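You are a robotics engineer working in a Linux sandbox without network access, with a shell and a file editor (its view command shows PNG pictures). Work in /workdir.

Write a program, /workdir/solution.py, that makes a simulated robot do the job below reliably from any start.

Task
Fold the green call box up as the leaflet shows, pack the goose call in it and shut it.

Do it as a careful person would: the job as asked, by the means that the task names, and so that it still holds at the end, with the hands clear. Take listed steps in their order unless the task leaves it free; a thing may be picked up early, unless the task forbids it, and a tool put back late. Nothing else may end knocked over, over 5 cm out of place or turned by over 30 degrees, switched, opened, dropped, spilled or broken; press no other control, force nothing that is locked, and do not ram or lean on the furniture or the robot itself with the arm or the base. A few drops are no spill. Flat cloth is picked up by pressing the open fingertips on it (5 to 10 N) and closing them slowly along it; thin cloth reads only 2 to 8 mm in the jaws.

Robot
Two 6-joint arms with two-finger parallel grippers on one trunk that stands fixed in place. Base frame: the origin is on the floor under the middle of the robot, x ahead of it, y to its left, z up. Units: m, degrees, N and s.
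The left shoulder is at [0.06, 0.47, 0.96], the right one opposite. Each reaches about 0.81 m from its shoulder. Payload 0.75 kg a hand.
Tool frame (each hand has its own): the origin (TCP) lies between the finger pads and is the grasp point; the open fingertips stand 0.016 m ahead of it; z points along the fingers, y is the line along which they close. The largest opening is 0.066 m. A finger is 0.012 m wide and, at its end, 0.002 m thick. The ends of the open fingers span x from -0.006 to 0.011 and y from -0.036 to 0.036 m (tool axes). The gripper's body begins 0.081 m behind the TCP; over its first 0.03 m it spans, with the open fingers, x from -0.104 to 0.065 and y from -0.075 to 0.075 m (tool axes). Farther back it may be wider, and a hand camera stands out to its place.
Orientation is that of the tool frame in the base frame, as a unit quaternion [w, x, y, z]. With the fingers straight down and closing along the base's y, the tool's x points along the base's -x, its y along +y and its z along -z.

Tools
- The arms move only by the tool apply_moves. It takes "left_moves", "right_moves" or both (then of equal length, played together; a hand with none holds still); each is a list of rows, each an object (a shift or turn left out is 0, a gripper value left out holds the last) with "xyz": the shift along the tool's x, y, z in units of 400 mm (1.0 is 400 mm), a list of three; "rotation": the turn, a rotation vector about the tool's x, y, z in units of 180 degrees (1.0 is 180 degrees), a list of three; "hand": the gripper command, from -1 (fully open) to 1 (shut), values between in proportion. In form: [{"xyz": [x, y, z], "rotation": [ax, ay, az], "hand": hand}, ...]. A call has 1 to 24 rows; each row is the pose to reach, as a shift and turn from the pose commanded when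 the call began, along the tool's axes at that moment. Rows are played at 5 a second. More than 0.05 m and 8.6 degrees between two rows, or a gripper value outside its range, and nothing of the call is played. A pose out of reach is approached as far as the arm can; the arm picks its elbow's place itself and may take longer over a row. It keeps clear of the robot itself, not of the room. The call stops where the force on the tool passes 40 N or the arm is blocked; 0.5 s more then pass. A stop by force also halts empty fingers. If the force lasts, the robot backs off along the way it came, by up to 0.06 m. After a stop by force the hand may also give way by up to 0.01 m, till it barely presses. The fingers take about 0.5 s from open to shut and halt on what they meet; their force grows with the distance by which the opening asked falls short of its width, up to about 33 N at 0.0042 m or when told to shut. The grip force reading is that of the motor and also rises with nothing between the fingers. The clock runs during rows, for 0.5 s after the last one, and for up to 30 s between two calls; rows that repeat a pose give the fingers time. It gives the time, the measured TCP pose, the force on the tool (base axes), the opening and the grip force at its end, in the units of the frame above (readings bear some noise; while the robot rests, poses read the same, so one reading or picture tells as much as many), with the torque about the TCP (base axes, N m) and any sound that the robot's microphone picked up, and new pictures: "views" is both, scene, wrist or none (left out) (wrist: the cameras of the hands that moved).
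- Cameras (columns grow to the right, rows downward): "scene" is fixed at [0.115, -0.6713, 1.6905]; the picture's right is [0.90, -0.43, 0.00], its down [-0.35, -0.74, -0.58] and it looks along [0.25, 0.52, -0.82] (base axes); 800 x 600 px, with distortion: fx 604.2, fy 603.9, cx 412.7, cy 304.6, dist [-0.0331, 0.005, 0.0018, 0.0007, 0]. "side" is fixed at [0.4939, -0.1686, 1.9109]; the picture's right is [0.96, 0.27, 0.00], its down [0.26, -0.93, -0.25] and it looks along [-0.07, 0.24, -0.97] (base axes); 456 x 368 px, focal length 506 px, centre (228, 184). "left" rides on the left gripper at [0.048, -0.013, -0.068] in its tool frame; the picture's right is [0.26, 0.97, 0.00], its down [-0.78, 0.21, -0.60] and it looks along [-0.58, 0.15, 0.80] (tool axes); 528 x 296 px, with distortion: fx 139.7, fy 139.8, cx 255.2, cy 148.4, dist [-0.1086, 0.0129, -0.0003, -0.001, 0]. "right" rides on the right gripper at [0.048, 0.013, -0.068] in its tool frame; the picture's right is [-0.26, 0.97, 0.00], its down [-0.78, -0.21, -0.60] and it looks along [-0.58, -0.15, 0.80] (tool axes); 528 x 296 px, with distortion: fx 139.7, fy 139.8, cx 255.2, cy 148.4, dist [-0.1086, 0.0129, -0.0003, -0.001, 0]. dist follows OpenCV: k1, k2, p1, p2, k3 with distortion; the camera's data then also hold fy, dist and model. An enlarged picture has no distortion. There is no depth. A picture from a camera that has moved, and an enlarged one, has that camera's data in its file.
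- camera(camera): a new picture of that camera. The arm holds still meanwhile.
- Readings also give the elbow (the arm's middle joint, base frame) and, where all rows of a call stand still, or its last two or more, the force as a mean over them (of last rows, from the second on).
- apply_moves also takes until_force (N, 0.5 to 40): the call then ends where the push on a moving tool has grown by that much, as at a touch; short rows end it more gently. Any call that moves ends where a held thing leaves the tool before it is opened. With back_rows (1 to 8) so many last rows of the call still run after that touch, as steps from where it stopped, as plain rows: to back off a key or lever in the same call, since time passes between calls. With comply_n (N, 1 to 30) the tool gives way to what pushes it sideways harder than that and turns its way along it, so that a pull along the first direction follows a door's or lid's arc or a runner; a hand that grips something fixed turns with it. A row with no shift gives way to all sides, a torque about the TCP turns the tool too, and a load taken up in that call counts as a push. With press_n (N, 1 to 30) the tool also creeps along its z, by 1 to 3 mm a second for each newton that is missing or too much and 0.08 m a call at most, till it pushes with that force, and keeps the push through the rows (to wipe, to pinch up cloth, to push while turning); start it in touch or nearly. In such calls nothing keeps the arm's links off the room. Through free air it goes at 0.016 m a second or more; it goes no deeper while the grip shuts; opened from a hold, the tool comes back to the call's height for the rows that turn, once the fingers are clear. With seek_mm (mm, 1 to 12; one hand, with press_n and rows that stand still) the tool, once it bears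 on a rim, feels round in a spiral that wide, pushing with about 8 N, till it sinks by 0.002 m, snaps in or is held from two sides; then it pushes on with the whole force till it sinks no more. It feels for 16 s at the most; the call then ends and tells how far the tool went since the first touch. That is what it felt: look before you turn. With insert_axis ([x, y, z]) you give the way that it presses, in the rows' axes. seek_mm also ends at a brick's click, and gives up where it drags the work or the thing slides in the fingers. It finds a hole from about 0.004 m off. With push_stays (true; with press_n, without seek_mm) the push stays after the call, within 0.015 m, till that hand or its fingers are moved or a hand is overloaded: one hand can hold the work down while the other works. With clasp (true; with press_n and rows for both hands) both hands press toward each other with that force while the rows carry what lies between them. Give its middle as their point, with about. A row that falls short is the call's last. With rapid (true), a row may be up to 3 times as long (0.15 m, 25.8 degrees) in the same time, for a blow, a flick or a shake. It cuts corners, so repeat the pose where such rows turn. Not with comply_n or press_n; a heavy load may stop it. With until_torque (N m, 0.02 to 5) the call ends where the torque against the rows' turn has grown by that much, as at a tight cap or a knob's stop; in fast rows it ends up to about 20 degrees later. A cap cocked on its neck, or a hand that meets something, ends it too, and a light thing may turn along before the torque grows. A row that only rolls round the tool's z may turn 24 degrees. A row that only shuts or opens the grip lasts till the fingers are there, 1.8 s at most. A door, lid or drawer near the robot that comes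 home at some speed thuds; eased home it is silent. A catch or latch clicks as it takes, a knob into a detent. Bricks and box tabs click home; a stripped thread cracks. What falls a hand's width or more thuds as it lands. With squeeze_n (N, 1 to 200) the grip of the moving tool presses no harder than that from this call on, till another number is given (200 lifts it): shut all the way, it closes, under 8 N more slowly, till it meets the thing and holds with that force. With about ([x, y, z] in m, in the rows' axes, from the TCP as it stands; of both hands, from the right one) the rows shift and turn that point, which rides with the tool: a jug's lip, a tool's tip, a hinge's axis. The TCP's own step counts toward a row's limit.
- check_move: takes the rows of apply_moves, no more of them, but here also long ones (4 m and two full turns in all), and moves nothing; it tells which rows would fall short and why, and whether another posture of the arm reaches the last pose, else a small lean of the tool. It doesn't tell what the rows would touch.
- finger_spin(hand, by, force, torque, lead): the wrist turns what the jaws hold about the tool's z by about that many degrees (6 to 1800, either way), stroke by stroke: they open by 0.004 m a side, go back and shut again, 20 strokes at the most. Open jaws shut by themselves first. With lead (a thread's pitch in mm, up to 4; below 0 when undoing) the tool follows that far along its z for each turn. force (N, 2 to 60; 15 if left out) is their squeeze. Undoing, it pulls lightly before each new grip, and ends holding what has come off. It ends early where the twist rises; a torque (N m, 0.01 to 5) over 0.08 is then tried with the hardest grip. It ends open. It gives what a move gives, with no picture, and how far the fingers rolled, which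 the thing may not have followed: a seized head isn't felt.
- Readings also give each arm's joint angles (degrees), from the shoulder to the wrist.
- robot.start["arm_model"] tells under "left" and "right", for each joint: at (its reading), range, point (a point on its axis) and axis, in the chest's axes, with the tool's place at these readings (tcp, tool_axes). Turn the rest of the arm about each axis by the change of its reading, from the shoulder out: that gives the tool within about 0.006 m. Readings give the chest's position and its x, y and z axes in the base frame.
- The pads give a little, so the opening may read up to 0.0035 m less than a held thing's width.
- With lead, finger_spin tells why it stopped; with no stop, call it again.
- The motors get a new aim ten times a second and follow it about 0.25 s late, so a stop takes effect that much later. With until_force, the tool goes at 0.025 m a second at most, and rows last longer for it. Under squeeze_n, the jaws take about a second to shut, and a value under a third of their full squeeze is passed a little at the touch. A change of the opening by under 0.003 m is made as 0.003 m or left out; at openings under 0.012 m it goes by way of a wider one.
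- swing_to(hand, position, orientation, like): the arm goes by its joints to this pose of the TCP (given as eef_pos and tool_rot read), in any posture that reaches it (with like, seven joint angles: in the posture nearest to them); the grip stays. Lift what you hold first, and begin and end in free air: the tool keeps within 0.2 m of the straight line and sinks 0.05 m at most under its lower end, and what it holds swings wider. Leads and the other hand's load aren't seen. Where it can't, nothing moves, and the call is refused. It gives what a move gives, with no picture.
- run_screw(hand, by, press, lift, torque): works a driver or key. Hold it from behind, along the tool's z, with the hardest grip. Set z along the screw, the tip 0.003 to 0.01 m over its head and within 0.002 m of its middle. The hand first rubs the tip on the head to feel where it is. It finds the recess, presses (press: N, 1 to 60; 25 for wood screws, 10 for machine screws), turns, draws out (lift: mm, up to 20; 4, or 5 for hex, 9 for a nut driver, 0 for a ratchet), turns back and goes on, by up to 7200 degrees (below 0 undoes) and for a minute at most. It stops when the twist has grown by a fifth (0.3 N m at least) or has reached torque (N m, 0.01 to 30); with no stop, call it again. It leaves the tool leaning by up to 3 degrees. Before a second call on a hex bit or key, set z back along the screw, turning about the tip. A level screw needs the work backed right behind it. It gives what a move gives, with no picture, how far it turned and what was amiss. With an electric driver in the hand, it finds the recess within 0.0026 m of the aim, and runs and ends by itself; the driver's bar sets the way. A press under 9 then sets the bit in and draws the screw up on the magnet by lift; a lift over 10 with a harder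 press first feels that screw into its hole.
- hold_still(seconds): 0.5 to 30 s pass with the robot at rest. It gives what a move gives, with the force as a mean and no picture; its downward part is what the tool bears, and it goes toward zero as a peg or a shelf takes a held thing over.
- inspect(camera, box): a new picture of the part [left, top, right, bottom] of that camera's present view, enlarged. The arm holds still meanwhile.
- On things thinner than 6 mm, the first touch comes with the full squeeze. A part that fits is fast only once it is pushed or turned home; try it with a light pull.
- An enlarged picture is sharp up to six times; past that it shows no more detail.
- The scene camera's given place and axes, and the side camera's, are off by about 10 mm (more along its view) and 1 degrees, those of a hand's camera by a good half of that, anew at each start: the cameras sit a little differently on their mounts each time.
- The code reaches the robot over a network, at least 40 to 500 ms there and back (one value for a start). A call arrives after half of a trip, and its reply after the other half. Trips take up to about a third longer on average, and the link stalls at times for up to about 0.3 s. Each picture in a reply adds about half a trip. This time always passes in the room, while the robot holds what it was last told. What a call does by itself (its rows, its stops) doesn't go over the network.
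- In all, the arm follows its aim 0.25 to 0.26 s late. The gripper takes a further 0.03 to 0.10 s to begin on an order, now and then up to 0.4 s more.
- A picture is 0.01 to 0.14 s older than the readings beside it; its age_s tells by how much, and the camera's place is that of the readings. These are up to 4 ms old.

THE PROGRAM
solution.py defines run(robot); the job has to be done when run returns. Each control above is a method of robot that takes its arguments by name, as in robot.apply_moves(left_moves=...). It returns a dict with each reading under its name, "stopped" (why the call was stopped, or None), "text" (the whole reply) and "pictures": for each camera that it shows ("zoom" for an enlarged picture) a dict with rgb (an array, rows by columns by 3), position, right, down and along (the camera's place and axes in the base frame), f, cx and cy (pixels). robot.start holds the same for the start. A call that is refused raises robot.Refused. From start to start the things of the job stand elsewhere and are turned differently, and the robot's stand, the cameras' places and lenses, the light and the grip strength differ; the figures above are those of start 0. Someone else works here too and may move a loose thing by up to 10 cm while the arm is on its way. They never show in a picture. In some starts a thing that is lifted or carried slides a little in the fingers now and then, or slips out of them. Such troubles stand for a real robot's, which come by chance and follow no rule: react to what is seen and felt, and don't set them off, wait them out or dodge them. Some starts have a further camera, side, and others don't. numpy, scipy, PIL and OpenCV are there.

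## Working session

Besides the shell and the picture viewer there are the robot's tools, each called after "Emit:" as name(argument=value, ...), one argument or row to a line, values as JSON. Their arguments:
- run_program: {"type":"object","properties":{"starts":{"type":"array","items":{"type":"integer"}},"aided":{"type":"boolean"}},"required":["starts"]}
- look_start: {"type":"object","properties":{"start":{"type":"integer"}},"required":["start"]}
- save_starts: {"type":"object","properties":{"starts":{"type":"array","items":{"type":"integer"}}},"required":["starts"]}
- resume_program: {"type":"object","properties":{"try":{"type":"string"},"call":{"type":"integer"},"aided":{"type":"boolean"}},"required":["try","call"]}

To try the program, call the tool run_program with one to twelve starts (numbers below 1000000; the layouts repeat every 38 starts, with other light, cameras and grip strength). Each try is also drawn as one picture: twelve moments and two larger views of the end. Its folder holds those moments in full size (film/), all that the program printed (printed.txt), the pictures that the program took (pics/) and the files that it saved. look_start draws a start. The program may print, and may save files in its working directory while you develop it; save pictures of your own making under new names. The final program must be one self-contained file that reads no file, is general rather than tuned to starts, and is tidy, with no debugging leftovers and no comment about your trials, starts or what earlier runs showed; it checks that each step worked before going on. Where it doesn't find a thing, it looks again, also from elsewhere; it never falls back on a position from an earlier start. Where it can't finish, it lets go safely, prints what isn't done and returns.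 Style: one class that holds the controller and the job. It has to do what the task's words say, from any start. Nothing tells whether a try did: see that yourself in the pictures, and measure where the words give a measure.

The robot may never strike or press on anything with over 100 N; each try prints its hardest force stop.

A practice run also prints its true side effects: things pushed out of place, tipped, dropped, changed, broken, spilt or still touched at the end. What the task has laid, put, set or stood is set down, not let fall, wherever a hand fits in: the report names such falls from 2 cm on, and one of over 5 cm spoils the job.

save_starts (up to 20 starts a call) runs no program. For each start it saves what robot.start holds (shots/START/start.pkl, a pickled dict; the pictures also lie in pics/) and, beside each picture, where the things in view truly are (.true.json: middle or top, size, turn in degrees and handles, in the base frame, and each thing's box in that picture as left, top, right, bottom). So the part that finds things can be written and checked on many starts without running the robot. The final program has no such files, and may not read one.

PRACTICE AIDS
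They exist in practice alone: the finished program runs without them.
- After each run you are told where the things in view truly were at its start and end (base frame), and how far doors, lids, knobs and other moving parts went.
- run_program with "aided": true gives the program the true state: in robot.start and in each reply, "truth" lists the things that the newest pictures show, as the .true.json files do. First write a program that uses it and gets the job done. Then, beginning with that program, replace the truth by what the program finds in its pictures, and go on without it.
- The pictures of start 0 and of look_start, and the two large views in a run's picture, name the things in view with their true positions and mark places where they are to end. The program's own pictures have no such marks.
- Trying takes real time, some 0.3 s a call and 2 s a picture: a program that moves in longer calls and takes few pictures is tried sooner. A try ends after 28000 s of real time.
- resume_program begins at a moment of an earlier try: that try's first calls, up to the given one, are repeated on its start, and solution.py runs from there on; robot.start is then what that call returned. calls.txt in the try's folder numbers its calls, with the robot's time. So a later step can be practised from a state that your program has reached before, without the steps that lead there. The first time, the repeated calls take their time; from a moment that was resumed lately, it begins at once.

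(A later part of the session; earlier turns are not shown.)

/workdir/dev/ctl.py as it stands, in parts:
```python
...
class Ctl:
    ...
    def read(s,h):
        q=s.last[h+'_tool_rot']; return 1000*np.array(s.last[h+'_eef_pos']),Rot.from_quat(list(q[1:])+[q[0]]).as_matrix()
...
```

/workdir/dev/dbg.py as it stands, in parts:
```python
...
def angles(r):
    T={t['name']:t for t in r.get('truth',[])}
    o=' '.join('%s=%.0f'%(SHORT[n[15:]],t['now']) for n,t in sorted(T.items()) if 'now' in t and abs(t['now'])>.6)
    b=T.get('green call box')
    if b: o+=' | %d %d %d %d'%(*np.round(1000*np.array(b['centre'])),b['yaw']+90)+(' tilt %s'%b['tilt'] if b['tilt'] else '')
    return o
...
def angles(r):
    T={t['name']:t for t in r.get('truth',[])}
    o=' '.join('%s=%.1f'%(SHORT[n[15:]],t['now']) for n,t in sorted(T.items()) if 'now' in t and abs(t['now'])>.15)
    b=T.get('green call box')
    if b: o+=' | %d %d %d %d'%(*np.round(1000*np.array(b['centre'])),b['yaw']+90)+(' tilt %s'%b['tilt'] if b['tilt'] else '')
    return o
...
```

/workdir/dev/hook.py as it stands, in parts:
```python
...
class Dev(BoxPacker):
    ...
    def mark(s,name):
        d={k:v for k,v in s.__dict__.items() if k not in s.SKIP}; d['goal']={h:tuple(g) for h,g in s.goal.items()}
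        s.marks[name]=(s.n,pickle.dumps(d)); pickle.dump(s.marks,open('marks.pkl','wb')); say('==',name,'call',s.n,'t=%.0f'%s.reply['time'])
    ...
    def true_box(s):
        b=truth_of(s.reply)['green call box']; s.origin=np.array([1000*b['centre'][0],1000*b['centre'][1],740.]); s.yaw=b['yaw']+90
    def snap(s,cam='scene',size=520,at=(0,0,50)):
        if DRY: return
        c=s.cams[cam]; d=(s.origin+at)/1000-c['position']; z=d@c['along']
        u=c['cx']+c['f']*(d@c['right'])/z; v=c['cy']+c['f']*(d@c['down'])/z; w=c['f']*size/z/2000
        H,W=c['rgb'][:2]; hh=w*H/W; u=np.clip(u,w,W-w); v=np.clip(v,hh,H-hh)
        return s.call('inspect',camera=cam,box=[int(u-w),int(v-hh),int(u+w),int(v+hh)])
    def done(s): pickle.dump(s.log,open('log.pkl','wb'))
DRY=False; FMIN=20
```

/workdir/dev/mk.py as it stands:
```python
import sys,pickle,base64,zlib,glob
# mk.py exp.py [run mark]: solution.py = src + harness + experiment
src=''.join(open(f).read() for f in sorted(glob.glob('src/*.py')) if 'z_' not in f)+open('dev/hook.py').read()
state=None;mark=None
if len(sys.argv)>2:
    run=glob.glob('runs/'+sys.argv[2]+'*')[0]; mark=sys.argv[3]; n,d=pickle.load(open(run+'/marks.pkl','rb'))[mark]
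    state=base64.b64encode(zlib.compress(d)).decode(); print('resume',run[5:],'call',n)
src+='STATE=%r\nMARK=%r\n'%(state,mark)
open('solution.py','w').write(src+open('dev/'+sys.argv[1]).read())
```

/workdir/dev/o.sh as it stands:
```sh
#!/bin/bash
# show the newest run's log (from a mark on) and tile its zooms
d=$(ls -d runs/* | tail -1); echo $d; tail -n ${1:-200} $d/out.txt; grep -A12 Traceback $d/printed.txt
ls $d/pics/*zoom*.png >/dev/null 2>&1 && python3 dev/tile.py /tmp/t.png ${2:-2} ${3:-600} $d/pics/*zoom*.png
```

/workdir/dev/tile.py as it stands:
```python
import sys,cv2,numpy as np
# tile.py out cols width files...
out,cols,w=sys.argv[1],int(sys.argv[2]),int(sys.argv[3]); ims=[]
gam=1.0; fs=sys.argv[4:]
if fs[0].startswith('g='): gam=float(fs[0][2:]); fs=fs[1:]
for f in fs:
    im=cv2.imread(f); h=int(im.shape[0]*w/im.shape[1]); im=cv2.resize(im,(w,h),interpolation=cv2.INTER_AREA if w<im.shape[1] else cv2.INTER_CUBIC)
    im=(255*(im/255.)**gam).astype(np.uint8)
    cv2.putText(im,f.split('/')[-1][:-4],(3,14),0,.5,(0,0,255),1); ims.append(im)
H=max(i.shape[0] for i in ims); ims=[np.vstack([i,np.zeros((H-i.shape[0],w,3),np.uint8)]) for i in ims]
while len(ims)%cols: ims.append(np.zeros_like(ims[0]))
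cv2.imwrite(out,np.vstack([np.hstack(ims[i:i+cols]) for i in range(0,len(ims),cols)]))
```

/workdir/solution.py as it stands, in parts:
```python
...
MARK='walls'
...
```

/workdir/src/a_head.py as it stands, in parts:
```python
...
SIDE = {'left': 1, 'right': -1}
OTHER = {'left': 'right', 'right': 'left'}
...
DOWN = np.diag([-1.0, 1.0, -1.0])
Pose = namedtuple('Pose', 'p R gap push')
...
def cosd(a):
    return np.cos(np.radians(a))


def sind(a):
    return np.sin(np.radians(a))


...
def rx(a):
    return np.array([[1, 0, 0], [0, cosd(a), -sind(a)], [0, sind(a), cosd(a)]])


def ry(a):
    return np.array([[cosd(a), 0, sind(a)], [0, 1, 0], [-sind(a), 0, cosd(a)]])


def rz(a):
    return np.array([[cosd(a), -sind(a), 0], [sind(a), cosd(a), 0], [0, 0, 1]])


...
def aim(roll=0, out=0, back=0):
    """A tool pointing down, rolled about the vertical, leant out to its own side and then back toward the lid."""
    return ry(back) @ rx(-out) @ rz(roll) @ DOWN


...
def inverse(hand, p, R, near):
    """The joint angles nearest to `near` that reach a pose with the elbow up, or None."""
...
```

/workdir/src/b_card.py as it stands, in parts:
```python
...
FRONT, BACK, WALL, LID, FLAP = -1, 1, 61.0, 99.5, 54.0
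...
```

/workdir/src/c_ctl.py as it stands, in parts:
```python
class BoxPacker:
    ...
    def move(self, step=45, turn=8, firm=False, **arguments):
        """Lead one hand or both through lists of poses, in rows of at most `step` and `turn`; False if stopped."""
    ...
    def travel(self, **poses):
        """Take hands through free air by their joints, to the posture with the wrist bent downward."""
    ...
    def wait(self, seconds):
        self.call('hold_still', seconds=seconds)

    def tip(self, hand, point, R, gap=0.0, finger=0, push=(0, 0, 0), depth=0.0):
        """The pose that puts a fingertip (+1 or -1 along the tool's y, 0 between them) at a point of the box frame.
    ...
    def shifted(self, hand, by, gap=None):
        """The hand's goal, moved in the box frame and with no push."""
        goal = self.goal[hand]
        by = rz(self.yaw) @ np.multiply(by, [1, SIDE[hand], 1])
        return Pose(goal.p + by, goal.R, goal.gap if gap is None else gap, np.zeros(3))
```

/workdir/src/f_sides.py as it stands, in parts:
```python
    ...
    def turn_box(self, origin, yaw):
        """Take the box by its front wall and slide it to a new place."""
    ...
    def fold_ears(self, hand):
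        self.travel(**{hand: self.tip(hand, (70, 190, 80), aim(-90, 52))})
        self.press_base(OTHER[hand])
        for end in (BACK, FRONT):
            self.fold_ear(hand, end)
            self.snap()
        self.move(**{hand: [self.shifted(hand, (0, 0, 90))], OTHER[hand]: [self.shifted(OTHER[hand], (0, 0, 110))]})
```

```bash
cd /workdir && cat dev/vis0.py dev/cal2.py dev/cal1.py dev/e8.py; ls runs; ls shots/8 shots/8/pics; cat shots/8/pics/000_scene.true.json | python3 -c "
import json,sys
d=json.load(sys.stdin)
for t in d['things']: print(t)
" | cut -c1-330
```

```text
import numpy as np, cv2, json, pickle, glob
from scipy.spatial.transform import Rotation as Rot
from scipy.ndimage import map_coordinates
from scipy.optimize import least_squares
HALF=[(-112,10.5),(-112,95),(-110,95),(-108.5,117),(-95.5,141.8),(-57,141.8),None,(52.7,143),(52.7,159.3),(48.6,159.3),(48.3,166),(45.6,224.3),(10,224.3),None,(-10,224.3),(-45.6,224.3),(-48.3,166),(-48.6,159.3),(-52.7,159.3),(-52.7,143),None,
 (57,141.8),(95.5,141.8),(108.5,117),(110,95),None,(116,93),(120.5,104),(128,115),(141,127),(156.5,138.3),(187,138.3),(204.5,87),(212,87),(212,82),(244,82),(253,80),(260,75),(264.5,68),(266,60),(266,0)]
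def outline(step=4.):
    P=[];N=[]
    for a,b in zip(HALF,HALF[1:]):
        if a is None or b is None: continue
        a,b=np.array(a,float),np.array(b,float); L=np.linalg.norm(b-a)
        if L<7: continue
        n=max(1,int((L-5)/step)); 
        for t in (np.linspace(2.5,L-2.5,n+1) if L>12 else [L/2]):
            p=a+(b-a)*t/L; d=(b-a)/L
            for s in(1,-1): P.append([p[0],s*p[1],3.]); N.append([d[0],s*d[1],0])
    return np.array(P)/1000,np.array(N)
def inside_mask():
    pts=[(-112,0)]+[p for p in HALF[:6]]+[(-52.7,143),(-52.7,159.3),(-48.6,159.3),(-45.6,224.3),(45.6,224.3),(48.6,159.3),(52.7,159.3),(52.7,143)]+[p for p in HALF[21:] if p]
    return np.array(pts+[(u,-v) for u,v in pts[::-1]],np.float32)
POLY=inside_mask()
OP,OT=outline()
ON=np.c_[OT[:,1],-OT[:,0],0*OT[:,0]]
for i in range(len(OP)):
    q=(OP[i]+.0015*ON[i])*1000
    if cv2.pointPolygonTest(POLY,(float(q[0]),float(q[1])),False)>0: ON[i]*=-1
def camR(c): return np.column_stack([c['right'],c['down'],c['along']])
def pix(c,X):
    x=X[...,0]/X[...,2]; y=X[...,1]/X[...,2]
    if c.get('dist') is not None:
        k1,k2,p1,p2,k3=c['dist']; r=x*x+y*y; f=1+k1*r+k2*r*r+k3*r**3
        x,y=x*f+2*p1*x*y+p2*(r+2*x*x),y*f+p1*(r+2*y*y)+2*p2*x*y
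    return np.stack([c['f']*x+c['cx'],c.get('fy',c['f'])*y+c['cy']],-1)
def green(rgb):
    a=rgb.astype(np.float32); return a[...,1]-.7*a[...,0]-.3*a[...,2]
def edges(c,G,V,Rc,pc,P,N,reach,off=-.5):
    X=(P-pc)@Rc; ok=(X[:,2]>.03)&(np.hypot(X[:,0],X[:,1])<2.3*X[:,2])
    idx=np.where(ok)[0]; X=X[ok]; uv=pix(c,X)
    T=np.cross(N[ok],[0,0,1]); t=pix(c,X+1e-3*T@Rc)-uv; t/=np.linalg.norm(t,axis=1)[:,None]; n=np.c_[t[:,1],-t[:,0]]
    n*=np.sign(((pix(c,X+1e-3*N[ok]@Rc)-uv)*n).sum(1))[:,None]
    s=np.arange(-reach-4,reach+4.01,.5)
    S=uv[:,None]+s[None,:,None]*n[:,None]+off
    g=map_coordinates(G,[S[...,1],S[...,0]],order=1,cval=np.nan); v=map_coordinates(V,[S[...,1],S[...,0]],order=1,cval=np.nan)
    out=[]
    for k in range(len(idx)):
        d=g[k,:-6]-g[k,6:]; d=np.nan_to_num(d[5:-5],nan=-1); j=np.argmax(d)+8
        if d.max()<12 or j<8 or j>len(s)-9: continue
        hi,lo=g[k,j-8:j-4].mean(),g[k,j+5:j+9].mean()
        if not(hi-lo>18) or not v[k,j+5:j+9].mean()>.9*v[k,j-8:j-4].mean(): continue
        e=s[j-5]-.25+.5*np.clip((g[k,j-5:j+6]-lo)/(hi-lo),-.2,1.2).sum()
        out.append((idx[k],*(uv[k]+e*n[k]),*n[k]))
    return np.array(out).reshape(-1,5)
def fitcam(c,rgb,o,B,reaches=(16,10,5,3,2)):
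    G=cv2.GaussianBlur(green(rgb),(0,0),.6); V=rgb.astype(np.float32).mean(2)
    P=o+OP@B.T; N=ON@B.T; R0=camR(c); p0=np.array(c['position']); x=np.zeros(6)
    get=lambda x:(Rot.from_rotvec(x[:3]).as_matrix()@R0,p0+x[3:])
    for reach in reaches:
        E=edges(c,G,V,*get(x),P,N,reach)
        if len(E)<20: return None
        i=E[:,0].astype(int)
        def res(x):
            R,p=get(x); return np.r_[((pix(c,(P[i]-p)@R)-E[:,1:3])*E[:,3:]).sum(1),x[:3]/.05*reach/4,x[3:]/.01*reach/4]
        r=least_squares(res,x,loss='cauchy',f_scale=max(.5,reach/4),x_scale=[1,1,1,.2,.2,.2]); x=r.x
    return get(x),E,r.fun[:-6],np.sqrt(np.diag(np.linalg.inv(r.jac.T@r.jac)))*.4
import sys; sys.path.insert(0,'dev')
from vis0 import *; from kin import *
D=pickle.load(open(sys.argv[1]+'/cal.pkl','rb'))
def axes(h,q):
    q=np.radians(q); s=SG[h]; A=[];P=[]
    A.append([0,0,s]);P.append(SH[h]); R=Rz(s*q[0]); A.append(R[:,1]);P.append(SH[h]); R=R@Ry(q[1]); e=SH[h]+R@[.05955,0,.3]
    A.append(R[:,1]);P.append(e); R=R@Ry(q[2]-np.pi/2); w=e+R@[.3,0,0]; A.append(s*R[:,0]);P.append(w); R=R@Rx(s*q[3]); A.append(R[:,1]);P.append(w); R=R@Ry(q[4]); A.append(s*R[:,0]);P.append(w)
    return np.array(A,float),np.array(P)
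def grav(h,q):
    p,R,e,w=fk(h,q,True); A,P=axes(h,q)
    M=[(1,.8,SH[h]+.7*(e-SH[h])),(2,.32,e+.35*(w-e)),(3,.41,e+.88*(w-e)),(4,.12,w+.05*R[:,2]),(5,.85,p+R@[-.018,0,-.095])]
    return np.array([sum(A[j]@np.cross(x-P[j],[0,0,-9.81*m]) for k,m,x in M if k>=j) for j in range(6)])
for h in('left','right'):
    S=[d for d in D if d['h']==h]
    for d in S:
        d['q']=min(ik(h,d['pt'],d['Rt']),key=lambda q:np.abs(q-d['q']).sum()); d['g']=grav(h,d['q'])
        d['e']=d['q']-min(ik(h,*d['cmd']),key=lambda q:np.abs(q-d['q']).sum())
    def model(x,d,mode):
        q=d['q']+x[:6]
        if mode>0: q=q+x[12:18]*d['g']
        if mode>1: q=q+x[18:24]*np.tanh(d['g']/.02)
        if mode>2: q=q+x[24:30]*d['e']
        p,R=fk(h,q); pc=d['Rt'].T@(np.array(d['c']['position'])-d['pt']); Rc=d['Rt'].T@camR(d['c'])
        return p+R@(pc+x[6:9]/1000),R@Rot.from_rotvec(np.radians(x[9:12])).as_matrix()@Rc
    def res(x,mode):
        o=[]
        for d in S:
            p,R=model(x,d,mode); dR=d['Rc']@R.T; tip=d['pt']+d['Rt']@[0,0,.016]
            o+=[(d['pc']+dR@(tip-p)-tip)*1000,np.degrees(Rot.from_matrix(dR).as_rotvec())*3]
        return np.r_[np.concatenate(o),x[:9]/10,x[9:]/3]
    for mode in range(4):
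        r=least_squares(res,np.zeros(30),args=(mode,)); e=r.fun[:-30].reshape(-1,6)
        print(h,mode,'rms',np.round(np.sqrt((e**2).mean(0))/[1,1,1,3,3,3],2)); print('   ',*[np.round(r.x[i:i+6],2) for i in range(0,12+6*mode,6)])
import sys; sys.path.insert(0,'dev')
from vis0 import *; from kin import *
R=sys.argv[1]
L=pickle.load(open(R+'/log.pkl','rb'))
T={t['name']:t for t in L[0][3]['truth']}; b=T['green call box']; o=np.array(b['centre']); o[2]=.74
f=T.get('green call box left inner wall'); d=np.array(f['centre'])-o; a=np.arctan2(d[1],d[0])-np.pi/2
print(np.degrees(a)); a=np.radians(float(sys.argv[2])); B=Rz(a)
views=[l for l in L if l[2].get('views')=='wrist']
fs=[f for f in sorted(glob.glob(R+'/pics/*.png')) if ('left' in f or 'right' in f) and '000_' not in f]
print(len(views),len(fs)); D=[]
for l,f in zip(views,fs):
    h='left' if 'left' in f else 'right'; c=json.load(open(f[:-3]+'json')); rgb=cv2.imread(f)[...,::-1]
    r=fitcam(c,rgb,o,B)
    if r is None: print(f,'none'); continue
    (Rc,pc),E,res,sd=r
    q=l[3][h+'_tool_rot']; Rt=Rot.from_quat(q[1:]+q[:1]).as_matrix(); pt=np.array(l[3][h+'_eef_pos'])
    dR=Rc@camR(c).T; tipr=pt+Rt@[0,0,.016]; tipt=pc+dR@(tipr-c['position'])
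    print(h[0],len(E),'%.2f'%np.median(np.abs(res)),'rot(tool)',np.round(np.degrees(Rt.T@Rot.from_matrix(dR).as_rotvec()),1),'tip(base)',np.round((tipt-tipr)*1000,1),'tip(tool)',np.round(Rt.T@(tipt-tipr)*1000,1),'sd',np.round(sd[3:].max()*1000,1))
    D.append(dict(h=h,c=c,E=E,Rc=Rc,pc=pc,pt=pt,Rt=Rt,q=np.delete(l[3][h+'_joint angles'],2),cmd=l[4][h],o=o,B=B,f=f,med=np.median(np.abs(res))))
pickle.dump(D,open(R+'/cal.pkl','wb'))
def run(robot):
    c=Ctl(robot)
    c.swing('left',[250,400,1050],DOWN)
    P=np.array([330,0,1000.]); R=frame([0,1,0],[-1,0,0])
    c.swing('right',P,R)
    out=[]
    for RR,g in((R,66),(R,0),(R@Rz(90),0)):
        c.move(right=[(P,RR,g),(P,RR,g),(P,RR,g)])
        r=zoom(c,'side',P+[0,-110,0],380); out.append((r['pictures']['zoom'],c.read('right'),c.joints('right')))
    pickle.dump(out,open('sil.pkl','wb'))
    c.call('hold_still',seconds=20)
003_start10
004_start26
005_start8
006_start8
007_start8
008_start8
009_start8
010_start8
011_start8
012_start12
012_start14
012_start18
012_start4
012_start5
012_start8
013_start8
014_start8
015_start8
016_start8
017_start8
018_start8
019_start8
020_start8
021_start8
022_start8
023_start8
024_start8
025_start8
026_start8
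027_start8
028_start8
029_start8
030_start8
031_start8
032_start8
033_start8
shots/8:
pics
start.pkl

shots/8/pics:
000_left.json
000_left.png
000_left.true.json
000_right.json
000_right.png
000_right.true.json
000_scene.json
000_scene.png
000_scene.true.json
000_side.json
000_side.png
000_side.true.json
{'name': 'green call box', 'centre': [0.348, 0.035, 0.741], 'size': [0.196, 0.103, 0.003], 'yaw': -90.0, 'tilt': 0, 'foot_top_z': [0.74, 0.743], 'box': [398, 332, 506, 457]}
{'name': 'goose call', 'centre': [0.434, -0.28, 0.756], 'size': [0.132, 0.032, 0.032], 'yaw': -23.0, 'tilt': 0, 'foot_top_z': [0.74, 0.772], 'box': [422, 221, 490, 252]}
{'name': 'green call box inside', 'top': [0.352, 0.035, 0.743], 'size': [0.152, 0.076], 'yaw': -90.0}
{'name': 'green call box left outer wall', 'centre': [0.348, 0.164, 0.741], 'moves': 'turns', 'axis': [1.0, 0.0, 0.0], 'pivot': [0.348, 0.133, 0.741], 'now': -0.0, 'shut_open': [90.0, 0.0], 'box': [381, 435, 472, 497]}
{'name': 'green call box left front ear', 'centre': [0.267, 0.153, 0.741], 'handles': [[0.271, 0.169, 0.741]], 'moves': 'turns', 'axis': [1.0, 0.0, 0.0], 'pivot': [0.265, 0.13, 0.741], 'now': -0.0, 'shut_open': [90.0, 0.0], 'box': [467, 454, 517, 495]}
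{'name': 'green call box left wall top', 'centre': [0.348, 0.198, 0.741], 'moves': 'turns', 'axis': [1.0, 0.0, 0.0], 'pivot': [0.348, 0.194, 0.741], 'now': -0.0, 'shut_open': [90.0, 0.0], 'box': [383, 474, 458, 500]}
{'name': 'green call box left back ear', 'centre': [0.428, 0.152, 0.741], 'handles': [[0.424, 0.169, 0.741]], 'moves': 'turns', 'axis': [1.0, 0.0, 0.0], 'pivot': [0.43, 0.13, 0.741], 'now': 0.0, 'shut_open': [90.0, 0.0], 'box': [353, 421, 397, 462]}
{'name': 'green call box front wall', 'centre': [0.266, 0.035, 0.741], 'moves': 'turns', 'axis': [0.0, 1.0, 0.0], 'pivot': [0.296, 0.035, 0.741], 'now': 0.0, 'shut_open': [90.0, 0.0], 'box': [473, 349, 545, 468]}
{'name': 'green call box left inner wall', 'centre': [0.348, 0.231, 0.741], 'handles': [[0.348, 0.253, 0.741]], 'moves': 'turns', 'axis': [1.0, 0.0, 0.0], 'pivot': [0.348, 0.201, 0.741], 'now': -0.0, 'shut_open': [90.0, 0.0], 'box': [369, 479, 457, 544]}
{'name': 'green call box right inner wall', 'centre': [0.347, -0.161, 0.741], 'handles': [[0.347, -0.183, 0.741]], 'moves': 'turns', 'axis': [-1.0, 0.0, 0.0], 'pivot': [0.347, -0.131, 0.741], 'now': -0.0, 'shut_open': [90.0, 0.0], 'box': [454, 282, 519, 316]}
{'name': 'green call box right wall top', 'centre': [0.347, -0.128, 0.741], 'moves': 'turns', 'axis': [-1.0, 0.0, 0.0], 'pivot': [0.347, -0.124, 0.741], 'now': -0.0, 'shut_open': [90.0, 0.0], 'box': [453, 303, 513, 319]}
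{'name': 'green call box back wall', 'centre': [0.43, 0.035, 0.741], 'moves': 'turns', 'axis': [0.0, -1.0, 0.0], 'pivot': [0.399, 0.035, 0.741], 'now': -0.0, 'shut_open': [90.0, 0.0], 'box': [357, 324, 440, 434]}
{'name': 'green call box right outer wall', 'centre': [0.347, -0.094, 0.741], 'moves': 'turns', 'axis': [-1.0, 0.0, 0.0], 'pivot': [0.347, -0.063, 0.741], 'now': -0.0, 'shut_open': [90.0, 0.0], 'box': [440, 305, 515, 348]}
{'name': 'green call box right front ear', 'centre': [0.267, -0.082, 0.741], 'handles': [[0.271, -0.099, 0.741]], 'moves': 'turns', 'axis': [-1.0, 0.0, 0.0], 'pivot': [0.265, -0.06, 0.741], 'now': -0.0, 'shut_open': [90.0, 0.0], 'box': [507, 328, 545, 358]}
{'name': 'green call box left lid wing', 'centre': [0.51, 0.144, 0.741], 'handles': [[0.52, 0.166, 0.741]], 'moves': 'turns', 'axis': [1.0, 0.0, 0.0], 'pivot': [0.508, 0.122, 0.741], 'now': 0.0, 'shut_open': [90.0, 0.0], 'box': [294, 400, 357, 439]}
{'name': 'green call box right back ear', 'centre': [0.428, -0.083, 0.741], 'handles': [[0.424, -0.1, 0.741]], 'moves': 'turns', 'axis': [-1.0, 0.0, 0.0], 'pivot': [0.43, -0.06, 0.741], 'now': 0.0, 'shut_open': [90.0, 0.0], 'box': [404, 306, 441, 333]}
```

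View /workdir/start0/pics/000_scene.png

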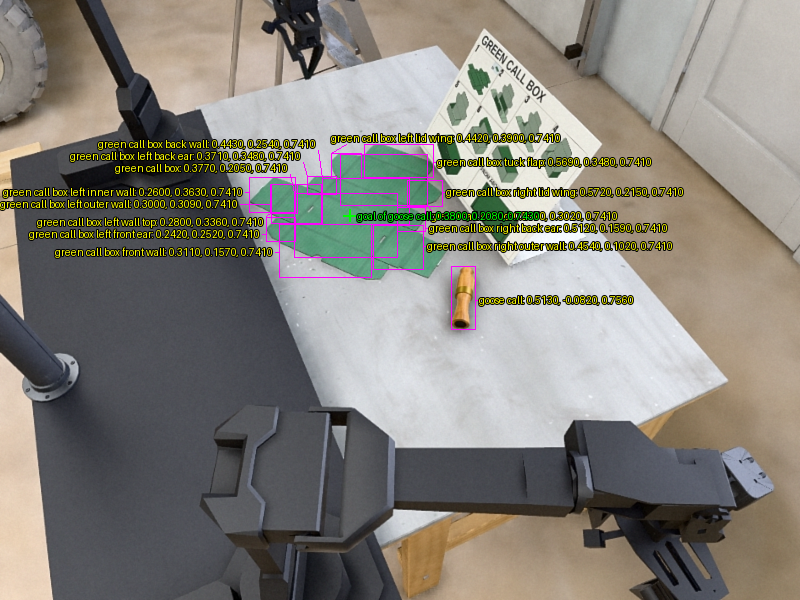

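```bash
cd /workdir && cat runs/033_start8/out.txt | cut -c1-170
```

```text
#59 L[367 -32 195] e[1 -2 1] g0.0 | B=83 F=88 Lbe=-4 Lfe=-13 Lid=-15 Rbe=-4 Rfe=-13 box=(341,54,741,94)
#60 R[-50 29 100] e[1 -1 -0] F[-17 -13 0] |
#61 R[-53 29 25] e[-2 -1 -3] g1.9 | B=82 F=90 box=(341,53,741,94)
#62 R[-51 31 28] e[1 1 -0] g1.9 F[9 -15 -7] | B=81 F=88 box=(385,-2,743,0,1)
#63 R[-49 31 102] e[2 1 2] | box=(385,-2,741,0)
== faced call 63 t=172
#64 L[70 191 80] e[-0 1 0] g0.0 |
#65 R[-18 20 108] e[1 -1 0] g0.0 |
#66 R[-3 15 110] e[2 -0 -0] g0.0 |
#67 R[-5 17 12] e[0 2 -2] g0.0 |
#68 R[-6 21 1] e[-1 5 -2] g0.0 F[-11 16 27] |
#69 L[79 117 14] e[-2 -0 -1] g0.0 | Lbe=-3
#70 L[28 113 16] e[1 -1 1] g0.0 F[11 -3 -9] | B=93 Lbe=58
#71 L[24 78 17] e[0 -4 2] g0.0 | B=77 Lbe=126
#72 L[44 69 19] e[7 2 4] g0.0 | B=69 Lbe=158
#73 | Lbe=161 box=(385,-1,741,0)
#74 L[21 104 14] e[-1 -0 -1] g0.0 | Lbe=96 box=(386,-1,741,0)
#75 L[23 180 27] e[1 1 0] g0.0 |
#77 L[-82 118 15] e[-1 1 0] g0.0 |
#78 L[-31 115 13] e[-4 0 -2] g0.0 F[-11 8 6] | F=94 Lfe=35 box=(391,-3,741,-2)
#79 L[-30 78 15] e[-7 -4 0] g0.0 | F=78 Lfe=149
#80 L[-41 65 15] e[-4 -2 -0] g0.0 | F=71 Lfe=172 box=(391,-2,741,-2)
#81 |
#82 L[-22 103 15] e[0 -1 0] g0.0 F[8 -5 -10] | Lfe=103
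#83 L[-20 177 27] e[2 -1 -0] g0.0 |
#85 L[-20 179 115] e[2 -0 -2] g0.0 R[-1 13 116] e[4 -2 3] g0.0 | box=(389,-4,741,-2)
== earsL call 85 t=236
#86 R[70 191 80] e[0 1 1] g0.0 |
#87 L[-6 14 110] e[-1 -1 -0] g0.0 F[-11 15 -0] |
#88 L[-6 15 11] e[-1 -0 -3] g0.0 |
#89 L[-8 17 3] e[-3 2 -0] g0.0 F[-3 4 27] |
#90 R[82 120 15] e[1 3 -0] g0.0 | B=71 Rbe=3
#91 R[26 112 14] e[-1 -2 -1] g0.0 F[11 -3 -10] | B=92 Rbe=66 box=(390,-4,741,-2)
#92 R[24 80 17] e[1 -2 2] g0.0 | B=78 Rbe=122
#93 R[45 69 19] e[8 2 4] g0.0 | B=69 Rbe=156
#94 | Rbe=158
#95 R[22 103 15] e[-0 -1 -0] g0.0 | Rbe=94
#96 R[23 180 26] e[0 1 -1] g0.0 |
#98 R[-83 117 14] e[-2 -1 -1] g0.0 | F=75 Rfe=-8 box=(391,-4,741,-2)
#99 R[-28 114 15] e[-1 0 -0] g0.0 | F=93 Rfe=54
#100 R[-30 78 14] e[-7 -4 -1] g0.0 | F=80 Rfe=140
#101 R[-45 64 13] e[-7 -4 -2] g0.0 | F=73 Rfe=172
#102 |
#103 R[-21 105 15] e[1 1 -0] g0.0 F[8 -6 -10] | Rfe=103
#104 R[-22 179 26] e[0 -0 -1] g0.0 |
#106 L[-7 14 115] e[-2 -1 2] g0.0 R[-22 180 118] e[0 1 1] g0.0 | box=(389,-2,741,-2)
== earsR call 106 t=293
```

```bash
cd /workdir && cat >> src/b_card.py <<'EOF'


def across(angle):
    """The direction along a panel of the side flap that has turned by an angle, and its inward normal."""
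    return np.array([0, cosd(angle), sind(angle)]), np.array([0, -sind(angle), cosd(angle)])


def on_inner_wall(outer, inner, radius):
    """A place on the face of the inner wall that lay on the table, when the two walls have turned by these angles."""
    crease = [0, 98.3, 1.5] + WALL * across(outer)[0] + 6.8 * across((outer + inner) / 2)[0]
    return crease + radius * across(inner)[0] - 1.5 * across(inner)[1]
EOF
cat >> src/f_sides.py <<'EOF'

    def grip_front(self, hand, height, gap, force=0):
        """A hand astride the front wall, out of the other hand's way."""
        return self.tip(hand, (-51.5, 30, height), aim(90, 20), gap, push=(0, 0, -force))

    def roll_side(self, hand):
        """Raise the outer wall and roll the inner wall over the ears: one finger backs the one, one leads the other."""
        other = OTHER[hand]

        def finger(point, lean, gap=0, push=(0, 0, 0)):
            return self.tip(hand, np.add(point, (-5, 0, 0)), aim(180, lean, -3), gap, 1, push)

        def lead(outer, inner, radius, lean, gap, force):
            return finger(on_inner_wall(outer, inner, radius), lean, gap, force * across(inner)[1])

        self.travel(**{hand: finger((0, 255, 70), 50), other: self.grip_front(other, 100, 50)})
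        self.move(step=15, **{other: [self.grip_front(other, 28, g) for g in (50, 0, 0)]})
        self.move(step=10, **{other: [self.grip_front(other, 66, 0)], hand: [finger((0, 250, 8), 50)]})
        self.move(step=15, **{hand: [finger((0, 210, 8), 50)]})
        self.snap()
        self.move(step=8, **{other: [self.grip_front(other, 34, 0), self.grip_front(other, 28, 0, 10)]})
        self.move(step=12, **{hand: [lead(22, 30, 38, 50, 0, 1), lead(35, 48, 38, 50, 0, 1.5)]})
        self.move(step=12, **{hand: [lead(52, 75, 38, 50, 30, 2)]})
        self.move(step=12, **{hand: [lead(65, 98, 38, 52, 62, 3)]})
        self.move(step=12, **{hand: [lead(78, 118, 39, 54, 63, 4)]})
        self.move(step=12, **{hand: [lead(90, 135, 40, 54, 63, 5)]})
        self.snap()
        for inner, lean, gap in ((160, 38, 58), (180, 25, 53), (200, 11, 47), (225, 0, 37), (250, 0, 23), (270, 0, 0)):
            pose = lead(90, inner, 42, lean, max(gap, 10), 2 * (inner < 230))
            self.move(step=12, **{hand: [pose._replace(gap=gap)]})
        self.wait(1)
        self.snap()
        self.move(step=15, **{hand: [self.shifted(hand, (0, 0, 0), 30), self.shifted(hand, (0, 0, 90), 30)]})
        self.move(step=15, **{other: [self.grip_front(other, 28, g) for g in (0, 30)] + [self.grip_front(other, 100, 30)]})
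EOF
cat > dev/s4.py <<'EOF'
def run(robot):
    global FMIN; FMIN=14
    c=Dev(robot)
    def look():
        if not DRY: c.true_box()
    def turn():
        c.travel(left=Pose(np.array([350,420,950.]),DOWN,0.,np.zeros(3))); look(); c.turn_box(np.array([385,0,740.]),0)
    steps=[('loose',c.loosen_flap),('front',c.fold_front),('walls',c.fold_back),('faced',turn),
      ('earsL',lambda:(look(),c.fold_ears('left'))),('earsR',lambda:(look(),c.fold_ears('right'))),
      ('sideL',lambda:(look(),c.roll_side('left')))]
    names=['turned']+[n for n,_ in steps]
    for n,f in steps[names.index(MARK):]:
        f(); c.mark(n)
    c.done()
EOF
python3 dev/mk.py s4.py 033 earsR && python3 dev/dry.py 8
```

```text
resume 033_start8 call 106
  #109 {'left table': 6}
  #110 {'left table': 6}
  #118 {'left limit j5': -24}
  #119 {'left limit j5': -46}
  #120 {'left limit j5': -55, 'hands': 12}
  #121 {'left limit j5': -55, 'hands': 15}
  #122 {'left limit j5': -54}
  #124 {'left limit j5': -54}
  #125 {'hands': 14}
== sideL call 126 t=36
time 36 calls 20
```

```bash
cd /workdir && cat > /tmp/j.py <<'EOF'
exec(open('src/a_head.py').read())
np.set_printoptions(suppress=True,precision=0)
for yaw in (0,-30,30):
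  for roll in (180,0):
    q=np.array([45,30,100,0,120,0.]); print('yaw',yaw,'roll',roll)
    for v,w,L in ((210,8,50),(63,91,54),(54,76,38),(52,62,25),(54,49,11),(90,22,0)):
        R=rz(yaw)@aim(roll,L,-3); p=np.array([385,0,740])+rz(yaw)@[0,v,w]-16*R[:,2]
        q=inverse('left',p,R,q); print('  ',L,q)
EOF
python3 /tmp/j.py
```

```text
yaw 0 roll 180
   50 [ 17.  36. 123.  91.  46. 114.]
   54 [ 36.  30. 110.  91.  39. 138.]
   38 [ 42.  30. 102.  57.  31. 175.]
   25 [ 46.  33.  94.  27.  35. 206.]
   11 [ 50.  39.  83.   6.  48. 226.]
   0 [ 50.  42.  82.  -3.  54. 232.]
yaw 0 roll 0
   50 [ 17.  36. 123.  91.  46. -66.]
   54 [ 36.  30. 110.  91.  39. -42.]
   38 [ 42.  30. 102.  57.  31.  -5.]
   25 [46. 33. 94. 27. 35. 26.]
   11 [50. 39. 83.  6. 48. 46.]
   0 [50. 42. 82. -3. 54. 52.]
yaw -30 roll 180
   50 [ 16.  58.  69.  51.  75. 140.]
   54 [ 31.  47.  77.  60.  69. 150.]
   38 [ 36.  44.  76.  44.  61. 163.]
   25 [ 41.  44.  74.  29.  58. 176.]
   11 [ 46.  45.  70.  11.  59. 191.]
   0 [ 47.  48.  70.  -1.  59. 198.]
yaw -30 roll 0
   50 [ 16.  58.  69.  51.  75. -40.]
   54 [ 31.  47.  77.  60.  69. -30.]
   38 [ 36.  44.  76.  44.  61. -17.]
   25 [41. 44. 74. 29. 58. -4.]
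   11 [46. 45. 70. 11. 59. 11.]
   0 [47. 48. 70. -1. 59. 18.]
yaw 30 roll 180
   50 [ 49.  31. 150.  -9. -51. -94.]
   54 [ 53.  24. 124. -10. -22. -87.]
   38 [  54.   25.  112.   13.    5. -110.]
   25 [ 55.  29. 101.  -2.  24. -94.]
   11 [ 56.  36.  87.  -3.  45. -93.]
   0 [ 56.  40.  86.  -4.  54. -92.]
yaw 30 roll 0
   50 [ 49.  31. 150.  -9. -51.  86.]
   54 [ 53.  24. 124. -10. -22.  93.]
   38 [ 54.  25. 112.  13.   5.  70.]
   25 [ 55.  29. 101.  -2.  24.  86.]
   11 [56. 36. 87. -3. 45. 87.]
   0 [56. 40. 86. -4. 54. 88.]
```

```bash
cd /workdir && cat > /tmp/j.py <<'EOF'
exec(open('src/a_head.py').read())
np.set_printoptions(suppress=True,precision=0,linewidth=200)
for x in (340,385,420,450):
  for back in (-10,-15,-20):
    q=np.array([45,30,100,0,120,0.]); o=[]
    for v,w,L in ((210,8,50),(150,90,50),(63,91,54),(54,76,38),(52,62,25),(54,49,11),(90,22,0)):
        R=rx(-L)@ry(back)@DOWN; p=np.array([x,0,740])+[0,v,w]-16*R[:,2]
        q=inverse('left',p,R,q)
        if q is None: o.append('X'); break
        o.append(q[3:])
    print(x,back,*o)
EOF
python3 /tmp/j.py
```

```text
340 -10 [118.  46. -87.] [109.  35. -62.] [120.  32. -63.] [ 73.  16. -15.] [17. 21. 41.] [-4. 38. 61.] [-12.  45.  66.]
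340 -15 [129.  47. -96.] [123.  33. -73.] [135.  30. -75.] [ 90.   9. -30.] [ 3. 16. 56.] [-13.  34.  71.] [-20.  42.  74.]
340 -20 [-39. -50.  77.] [-41. -32.  94.] [-28. -29.  92.] [-37.  -5. 100.] [-21.  13.  82.] [-24.  32.  82.] [-28.  39.  83.]
385 -10 [108.  44. -78.] [ 98.  36. -54.] [109.  32. -53.] [63. 20. -8.] [19. 26. 36.] [-2. 41. 55.] [-11.  48.  60.]
385 -15 [120.  44. -88.] [111.  33. -65.] [122.  29. -65.] [ 72.  13. -15.] [10. 20. 46.] [-10.  36.  63.] [-18.  44.  67.]
385 -20 [-48. -46.  84.] [-54. -31. 103.] [-41. -28. 101.] [-84.  -7. 143.] [-7. 15. 64.] [-20.  33.  73.] [-26.  41.  75.]
420 -10 [101.  43. -71.] [ 91.  37. -48.] [100.  33. -46.] [57. 24. -4.] [20. 30. 33.] [-1. 44. 51.] [-10.  51.  56.]
420 -15 [112.  42. -80.] [103.  33. -58.] [113.  30. -57.] [62. 17. -8.] [13. 23. 40.] [-8. 39. 58.] [-16.  46.  62.]
420 -20 [125.  43. -90.] [117.  31. -69.] [128.  27. -70.] [ 74.  10. -18.] [ 0. 18. 54.] [-17.  35.  67.] [-24.  42.  70.]
450 -10 [ 95.  43. -64.] [ 86.  38. -43.] [ 93.  35. -40.] [52. 27. -0.] [20. 33. 31.] [ 0. 47. 48.] [-9. 54. 52.]
450 -15 [106.  41. -74.] [ 96.  34. -52.] [105.  30. -50.] [56. 20. -3.] [14. 27. 37.] [-6. 42. 54.] [-15.  48.  58.]
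450 -20 [118.  41. -84.] [109.  31. -63.] [119.  27. -63.] [63. 13. -9.] [ 4. 21. 47.] [-14.  37.  62.] [-22.  44.  65.]
```

```bash
cd /workdir && python3 - <<'EOF'
s=open('src/f_sides.py').read()
i=s.index('    def grip_front')
s=s[:i]+'''    def grip_front(self, hand, height, gap, force=0):
        """A hand astride the front wall, out of the other hand's way."""
        return self.tip(hand, (-51.5, 40, height), aim(90, 24), gap, push=(0, 0, -force))

    def roll_side(self, hand):
        """Raise the outer wall and roll the inner wall over the ears: one finger backs the one, one leads the other."""
        other = OTHER[hand]

        def finger(point, lean, gap=0, push=(0, 0, 0)):
            return self.tip(hand, np.add(point, (3, 0, 0)), rx(-lean) @ aim(back=-18), gap, -1, push)

        def lead(outer, inner, radius, lean, gap, force):
            return finger(on_inner_wall(outer, inner, radius), lean, gap, force * across(inner)[1])

        self.travel(**{hand: finger((0, 270, 130), 40), other: self.grip_front(other, 100, 50)})
        self.move(step=15, **{other: [self.grip_front(other, 33, g) for g in (50, 0, 0)]})
        self.move(step=15, **{other: [self.grip_front(other, 70, 0)]})
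        self.origin, self.yaw = np.array([375, 0, self.origin[2]]), -20 * SIDE[hand]
        self.move(step=15, **{other: [self.grip_front(other, 70, 0)]})
        self.travel(**{hand: finger((0, 260, 70), 50)})
        self.move(step=15, **{hand: [finger((0, 250, 8), 50), finger((0, 210, 8), 50)]})
        self.snap()
        self.move(step=8, **{other: [self.grip_front(other, 39, 0), self.grip_front(other, 33, 0, 10)]})
        self.move(step=12, **{hand: [lead(22, 30, 38, 50, 0, 1), lead(35, 48, 38, 50, 0, 1.5)]})
        self.move(step=12, **{hand: [lead(52, 75, 38, 50, 30, 2)]})
        self.move(step=12, **{hand: [lead(65, 98, 38, 52, 62, 3)]})
        self.move(step=12, **{hand: [lead(78, 118, 39, 54, 63, 4)]})
        self.move(step=12, **{hand: [lead(90, 135, 40, 54, 63, 5)]})
        self.snap()
        for inner, lean, gap in ((160, 38, 58), (180, 25, 53), (200, 11, 47), (225, 0, 37), (250, 0, 23), (270, 0, 0)):
            pose = lead(90, inner, 42, lean, max(gap, 10), 2 * (inner < 230))
            self.move(step=12, **{hand: [pose._replace(gap=gap)]})
        self.wait(1)
        self.snap()
        self.move(step=15, **{hand: [self.shifted(hand, (0, 0, 0), 30), self.shifted(hand, (0, 0, 90), 30)]})
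        self.move(step=15, **{other: [self.grip_front(other, 33, g) for g in (0, 30)] + [self.grip_front(other, 100, 30)]})
'''
open('src/f_sides.py','w').write(s)
EOF
python3 dev/mk.py s4.py 033 earsR && python3 dev/dry.py 8
```

```text
resume 033_start8 call 106
  #112 {'left table': 3}
== sideL call 128 t=35
time 35 calls 22
```

```bash
cd /workdir && sed -i 's/finger((0, 250, 8), 50), finger((0, 210, 8), 50)/finger((0, 250, 12), 47), finger((0, 210, 12), 47)/' src/f_sides.py && python3 dev/mk.py s4.py 033 earsR && python3 dev/dry.py 8
```

```text
resume 033_start8 call 106
== sideL call 128 t=35
time 35 calls 22
```

Emit:
resume_program(
  try="033_start8",
  call=106,
  aided=true,
)

```text
start 8: the program ran to its end; ended at 337 s after 25 calls; force stops 0; side effects: none; picture: runs/034_start8/film.png
truly, at the start (base frame, m): green call box middle [0.348, 0.035, 0.741], turned -90.0 degrees; goose call middle [0.434, -0.28, 0.756], turned -23.0 degrees; green call box inside top [0.352, 0.035, 0.743], turned -90.0 degrees; green call box left outer wall middle [0.348, 0.164, 0.741], turned to -0.0 degrees (shut 90.0, open 0.0); green call box left front ear middle [0.267, 0.153, 0.741], turned to -0.0 degrees (shut 90.0, open 0.0); green call box left wall top middle [0.348, 0.198, 0.741], turned to -0.0 degrees (shut 90.0, open 0.0); green call box left back ear middle [0.428, 0.152, 0.741], turned to 0.0 degrees (shut 90.0, open 0.0); green call box front wall middle [0.266, 0.035, 0.741], turned to 0.0 degrees (shut 90.0, open 0.0); green call box left inner wall middle [0.348, 0.231, 0.741], turned to -0.0 degrees (shut 90.0, open 0.0); green call box right inner wall middle [0.347, -0.161, 0.741], turned to -0.0 degrees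 (shut 90.0, open 0.0); green call box right wall top middle [0.347, -0.128, 0.741], turned to -0.0 degrees (shut 90.0, open 0.0); green call box back wall middle [0.43, 0.035, 0.741], turned to -0.0 degrees (shut 90.0, open 0.0); green call box right outer wall middle [0.347, -0.094, 0.741], turned to -0.0 degrees (shut 90.0, open 0.0); green call box right front ear middle [0.267, -0.082, 0.741], turned to -0.0 degrees (shut 90.0, open 0.0); green call box left lid wing middle [0.51, 0.144, 0.741], turned to 0.0 degrees (shut 90.0, open 0.0); green call box right back ear middle [0.428, -0.083, 0.741], turned to 0.0 degrees (shut 90.0, open 0.0)
truly, at the end (base frame, m): green call box middle [0.376, 0.001, 0.741], turned -111.0 degrees; goose call middle [0.434, -0.28, 0.756], turned -21.0 degrees; green call box inside top [0.38, -0.001, 0.743], turned -111.0 degrees; green call box left inner wall middle [0.415, 0.104, 0.808], turned to 69.5 degrees (shut 90.0, open 0.0); green call box left wall top middle [0.424, 0.129, 0.793], turned to 35.5 degrees (shut 90.0, open 0.0); green call box front wall middle [0.327, 0.019, 0.772], turned to 87.8 degrees (shut 90.0, open 0.0); green call box right front ear middle [0.316, -0.072, 0.771], turned to 103.0 degrees (shut 90.0, open 0.0); green call box left lid wing middle [0.51, 0.067, 0.839], turned to 0.0 degrees (shut 90.0, open 0.0); green call box left back ear middle [0.448, 0.076, 0.777], turned to 87.0 degrees (shut 90.0, open 0.0); green call box left front ear middle [0.381, 0.099, 0.771], turned to 92.5 degrees (shut 90.0, open 0.0); green call box left outer wall middle [0.417, 0.111, 0.765], turned to 51.1 degrees (shut 90.0, open 0.0); green call box right back ear middle [0.381, -0.101, 0.777], turned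 to 94.2 degrees (shut 90.0, open 0.0); green call box lid middle [0.472, -0.035, 0.839], turned to -14.7 degrees (shut 90.0, open 0.0); green call box back wall middle [0.434, -0.021, 0.77], turned to 69.2 degrees (shut 90.0, open 0.0); green call box right outer wall middle [0.331, -0.12, 0.742], turned to 0.4 degrees (shut 90.0, open 0.0); green call box right lid wing middle [0.433, -0.137, 0.839], turned to 0.1 degrees (shut 90.0, open 0.0)
truly, parts that move: green call box left outer wall turns from 90 (shut) to 0 (open) degrees: -0 at the start, -0 to 90.8 on the way, 51.1 at the end; green call box left front ear turns from 90 (shut) to 0 (open) degrees: -0 at the start, -13.2 to 172 on the way, 92.5 at the end; green call box left wall top turns from 90 (shut) to 0 (open) degrees: -0 at the start, -0 to 68.1 on the way, 35.5 at the end; green call box left back ear turns from 90 (shut) to 0 (open) degrees: 0 at the start, -4.5 to 161 on the way, 87 at the end; green call box front wall turns from 90 (shut) to 0 (open) degrees: 0 at the start, 0 to 94.4 on the way, 87.8 at the end; green call box left inner wall turns from 90 (shut) to 0 (open) degrees: -0 at the start, -0 to 123.6 on the way, 69.5 at the end; green call box right inner wall turns from 90 (shut) to 0 (open) degrees: -0 at the start, -0 to 0.1 on the way, 0.1 at the end; green call box right wall top turns from 90 (shut) to 0 (open) degrees: -0 at the start, -0 to 0.2 on the way, 0.1 at the end
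```

```bash
cd /workdir && dev/o.sh 100 2 600 | cut -c1-200
```

```text
runs/034_start8
#107 L[8 243 132] e[1 -0 -0] g0.0 R[-49 54 97] e[1 -1 -0] | B=69 F=73 Lfe=103 Lid=-15 Rbe=94 Rfe=103 box=(389,-2,741,-2)
#108 L[4 270 130] e[1 0 0] g0.0 R[-50 39 100] e[2 -1 -0] | Lbe=96
#109 R[-51 39 32] e[0 -1 -1] g1.9 | B=70 F=90 box=(388,-2,741,-2)
#110 R[-52 40 69] e[-1 -0 -1] g1.9 | F=70 box=(383,-2,760,-2,20)
#111 R[-52 41 69] e[-0 1 -1] g1.9 F[5 -14 -7] | box=(370,0,760,-20,20)
#112 L[3 261 68] e[-0 1 -2] g0.0 | box=(370,0,760,-20,21)
#113 L[6 223 12] e[3 13 0] g0.0 F[10 7 -10] | box=(370,-1,760,-20,20)
#115 R[-53 44 31] e[-1 4 -2] g1.9 F[0 9 27] | F=91 Li=4 Lo=5 Lt=4 box=(370,-4,742,-20)
#116 L[6 184 70] e[3 4 2] g0.0 F[12 3 -7] | F=90 Li=14 Lo=19 Lt=28 box=(371,-4,742,-20)
#117 L[5 153 95] e[2 2 3] | Li=16 Lo=36 Lt=34 box=(371,-3,742,-20)
#118 L[2 117 101] e[-1 -4 -0] | Li=10 Lo=65 Lt=25
#119 L[-1 87 100] e[-4 -6 -2] | Li=9 Lo=84 Lt=23
#120 L[-1 66 92] e[-4 -3 -6] | Li=14 Lo=91 Lt=35 box=(371,-3,741,-20)
#122 L[4 54 84] e[1 -1 1] | Lt=52
#123 L[3 52 68] e[0 0 -0] | Lbe=97 Li=22 Lo=90 Lt=68
#124 L[4 53 54] e[1 -0 0] | Lbe=98 Li=46
#125 L[3 61 36] e[-0 0 -1] | Lbe=89 Lfe=97 Li=79 Lo=88 Lt=64
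#126 L[3 72 27] e[-0 -4 2] | B=69 Lfe=91 Li=108 Lo=89 Lt=52 box=(372,-2,742,-20) stopped in row 2 (left hand): the held thing left the tool; the commanded pose is now the measured one
#127 L[6 90 26] e[3 -5 5] g8.0 | Lbe=90 Lfe=90 Li=124 Lo=90 Lt=56 box=(373,-3,742,-21)
#128 | Li=123
#130 L[8 79 123] e[5 -1 12] | Lbe=87 Lfe=92 Li=70 Lo=51 Lt=36 box=(373,-1,742,-20)
#131 R[-51 36 110] e[0 -4 10] | F=88 box=(376,1,741,-21)
== sideL call 131 t=337
```

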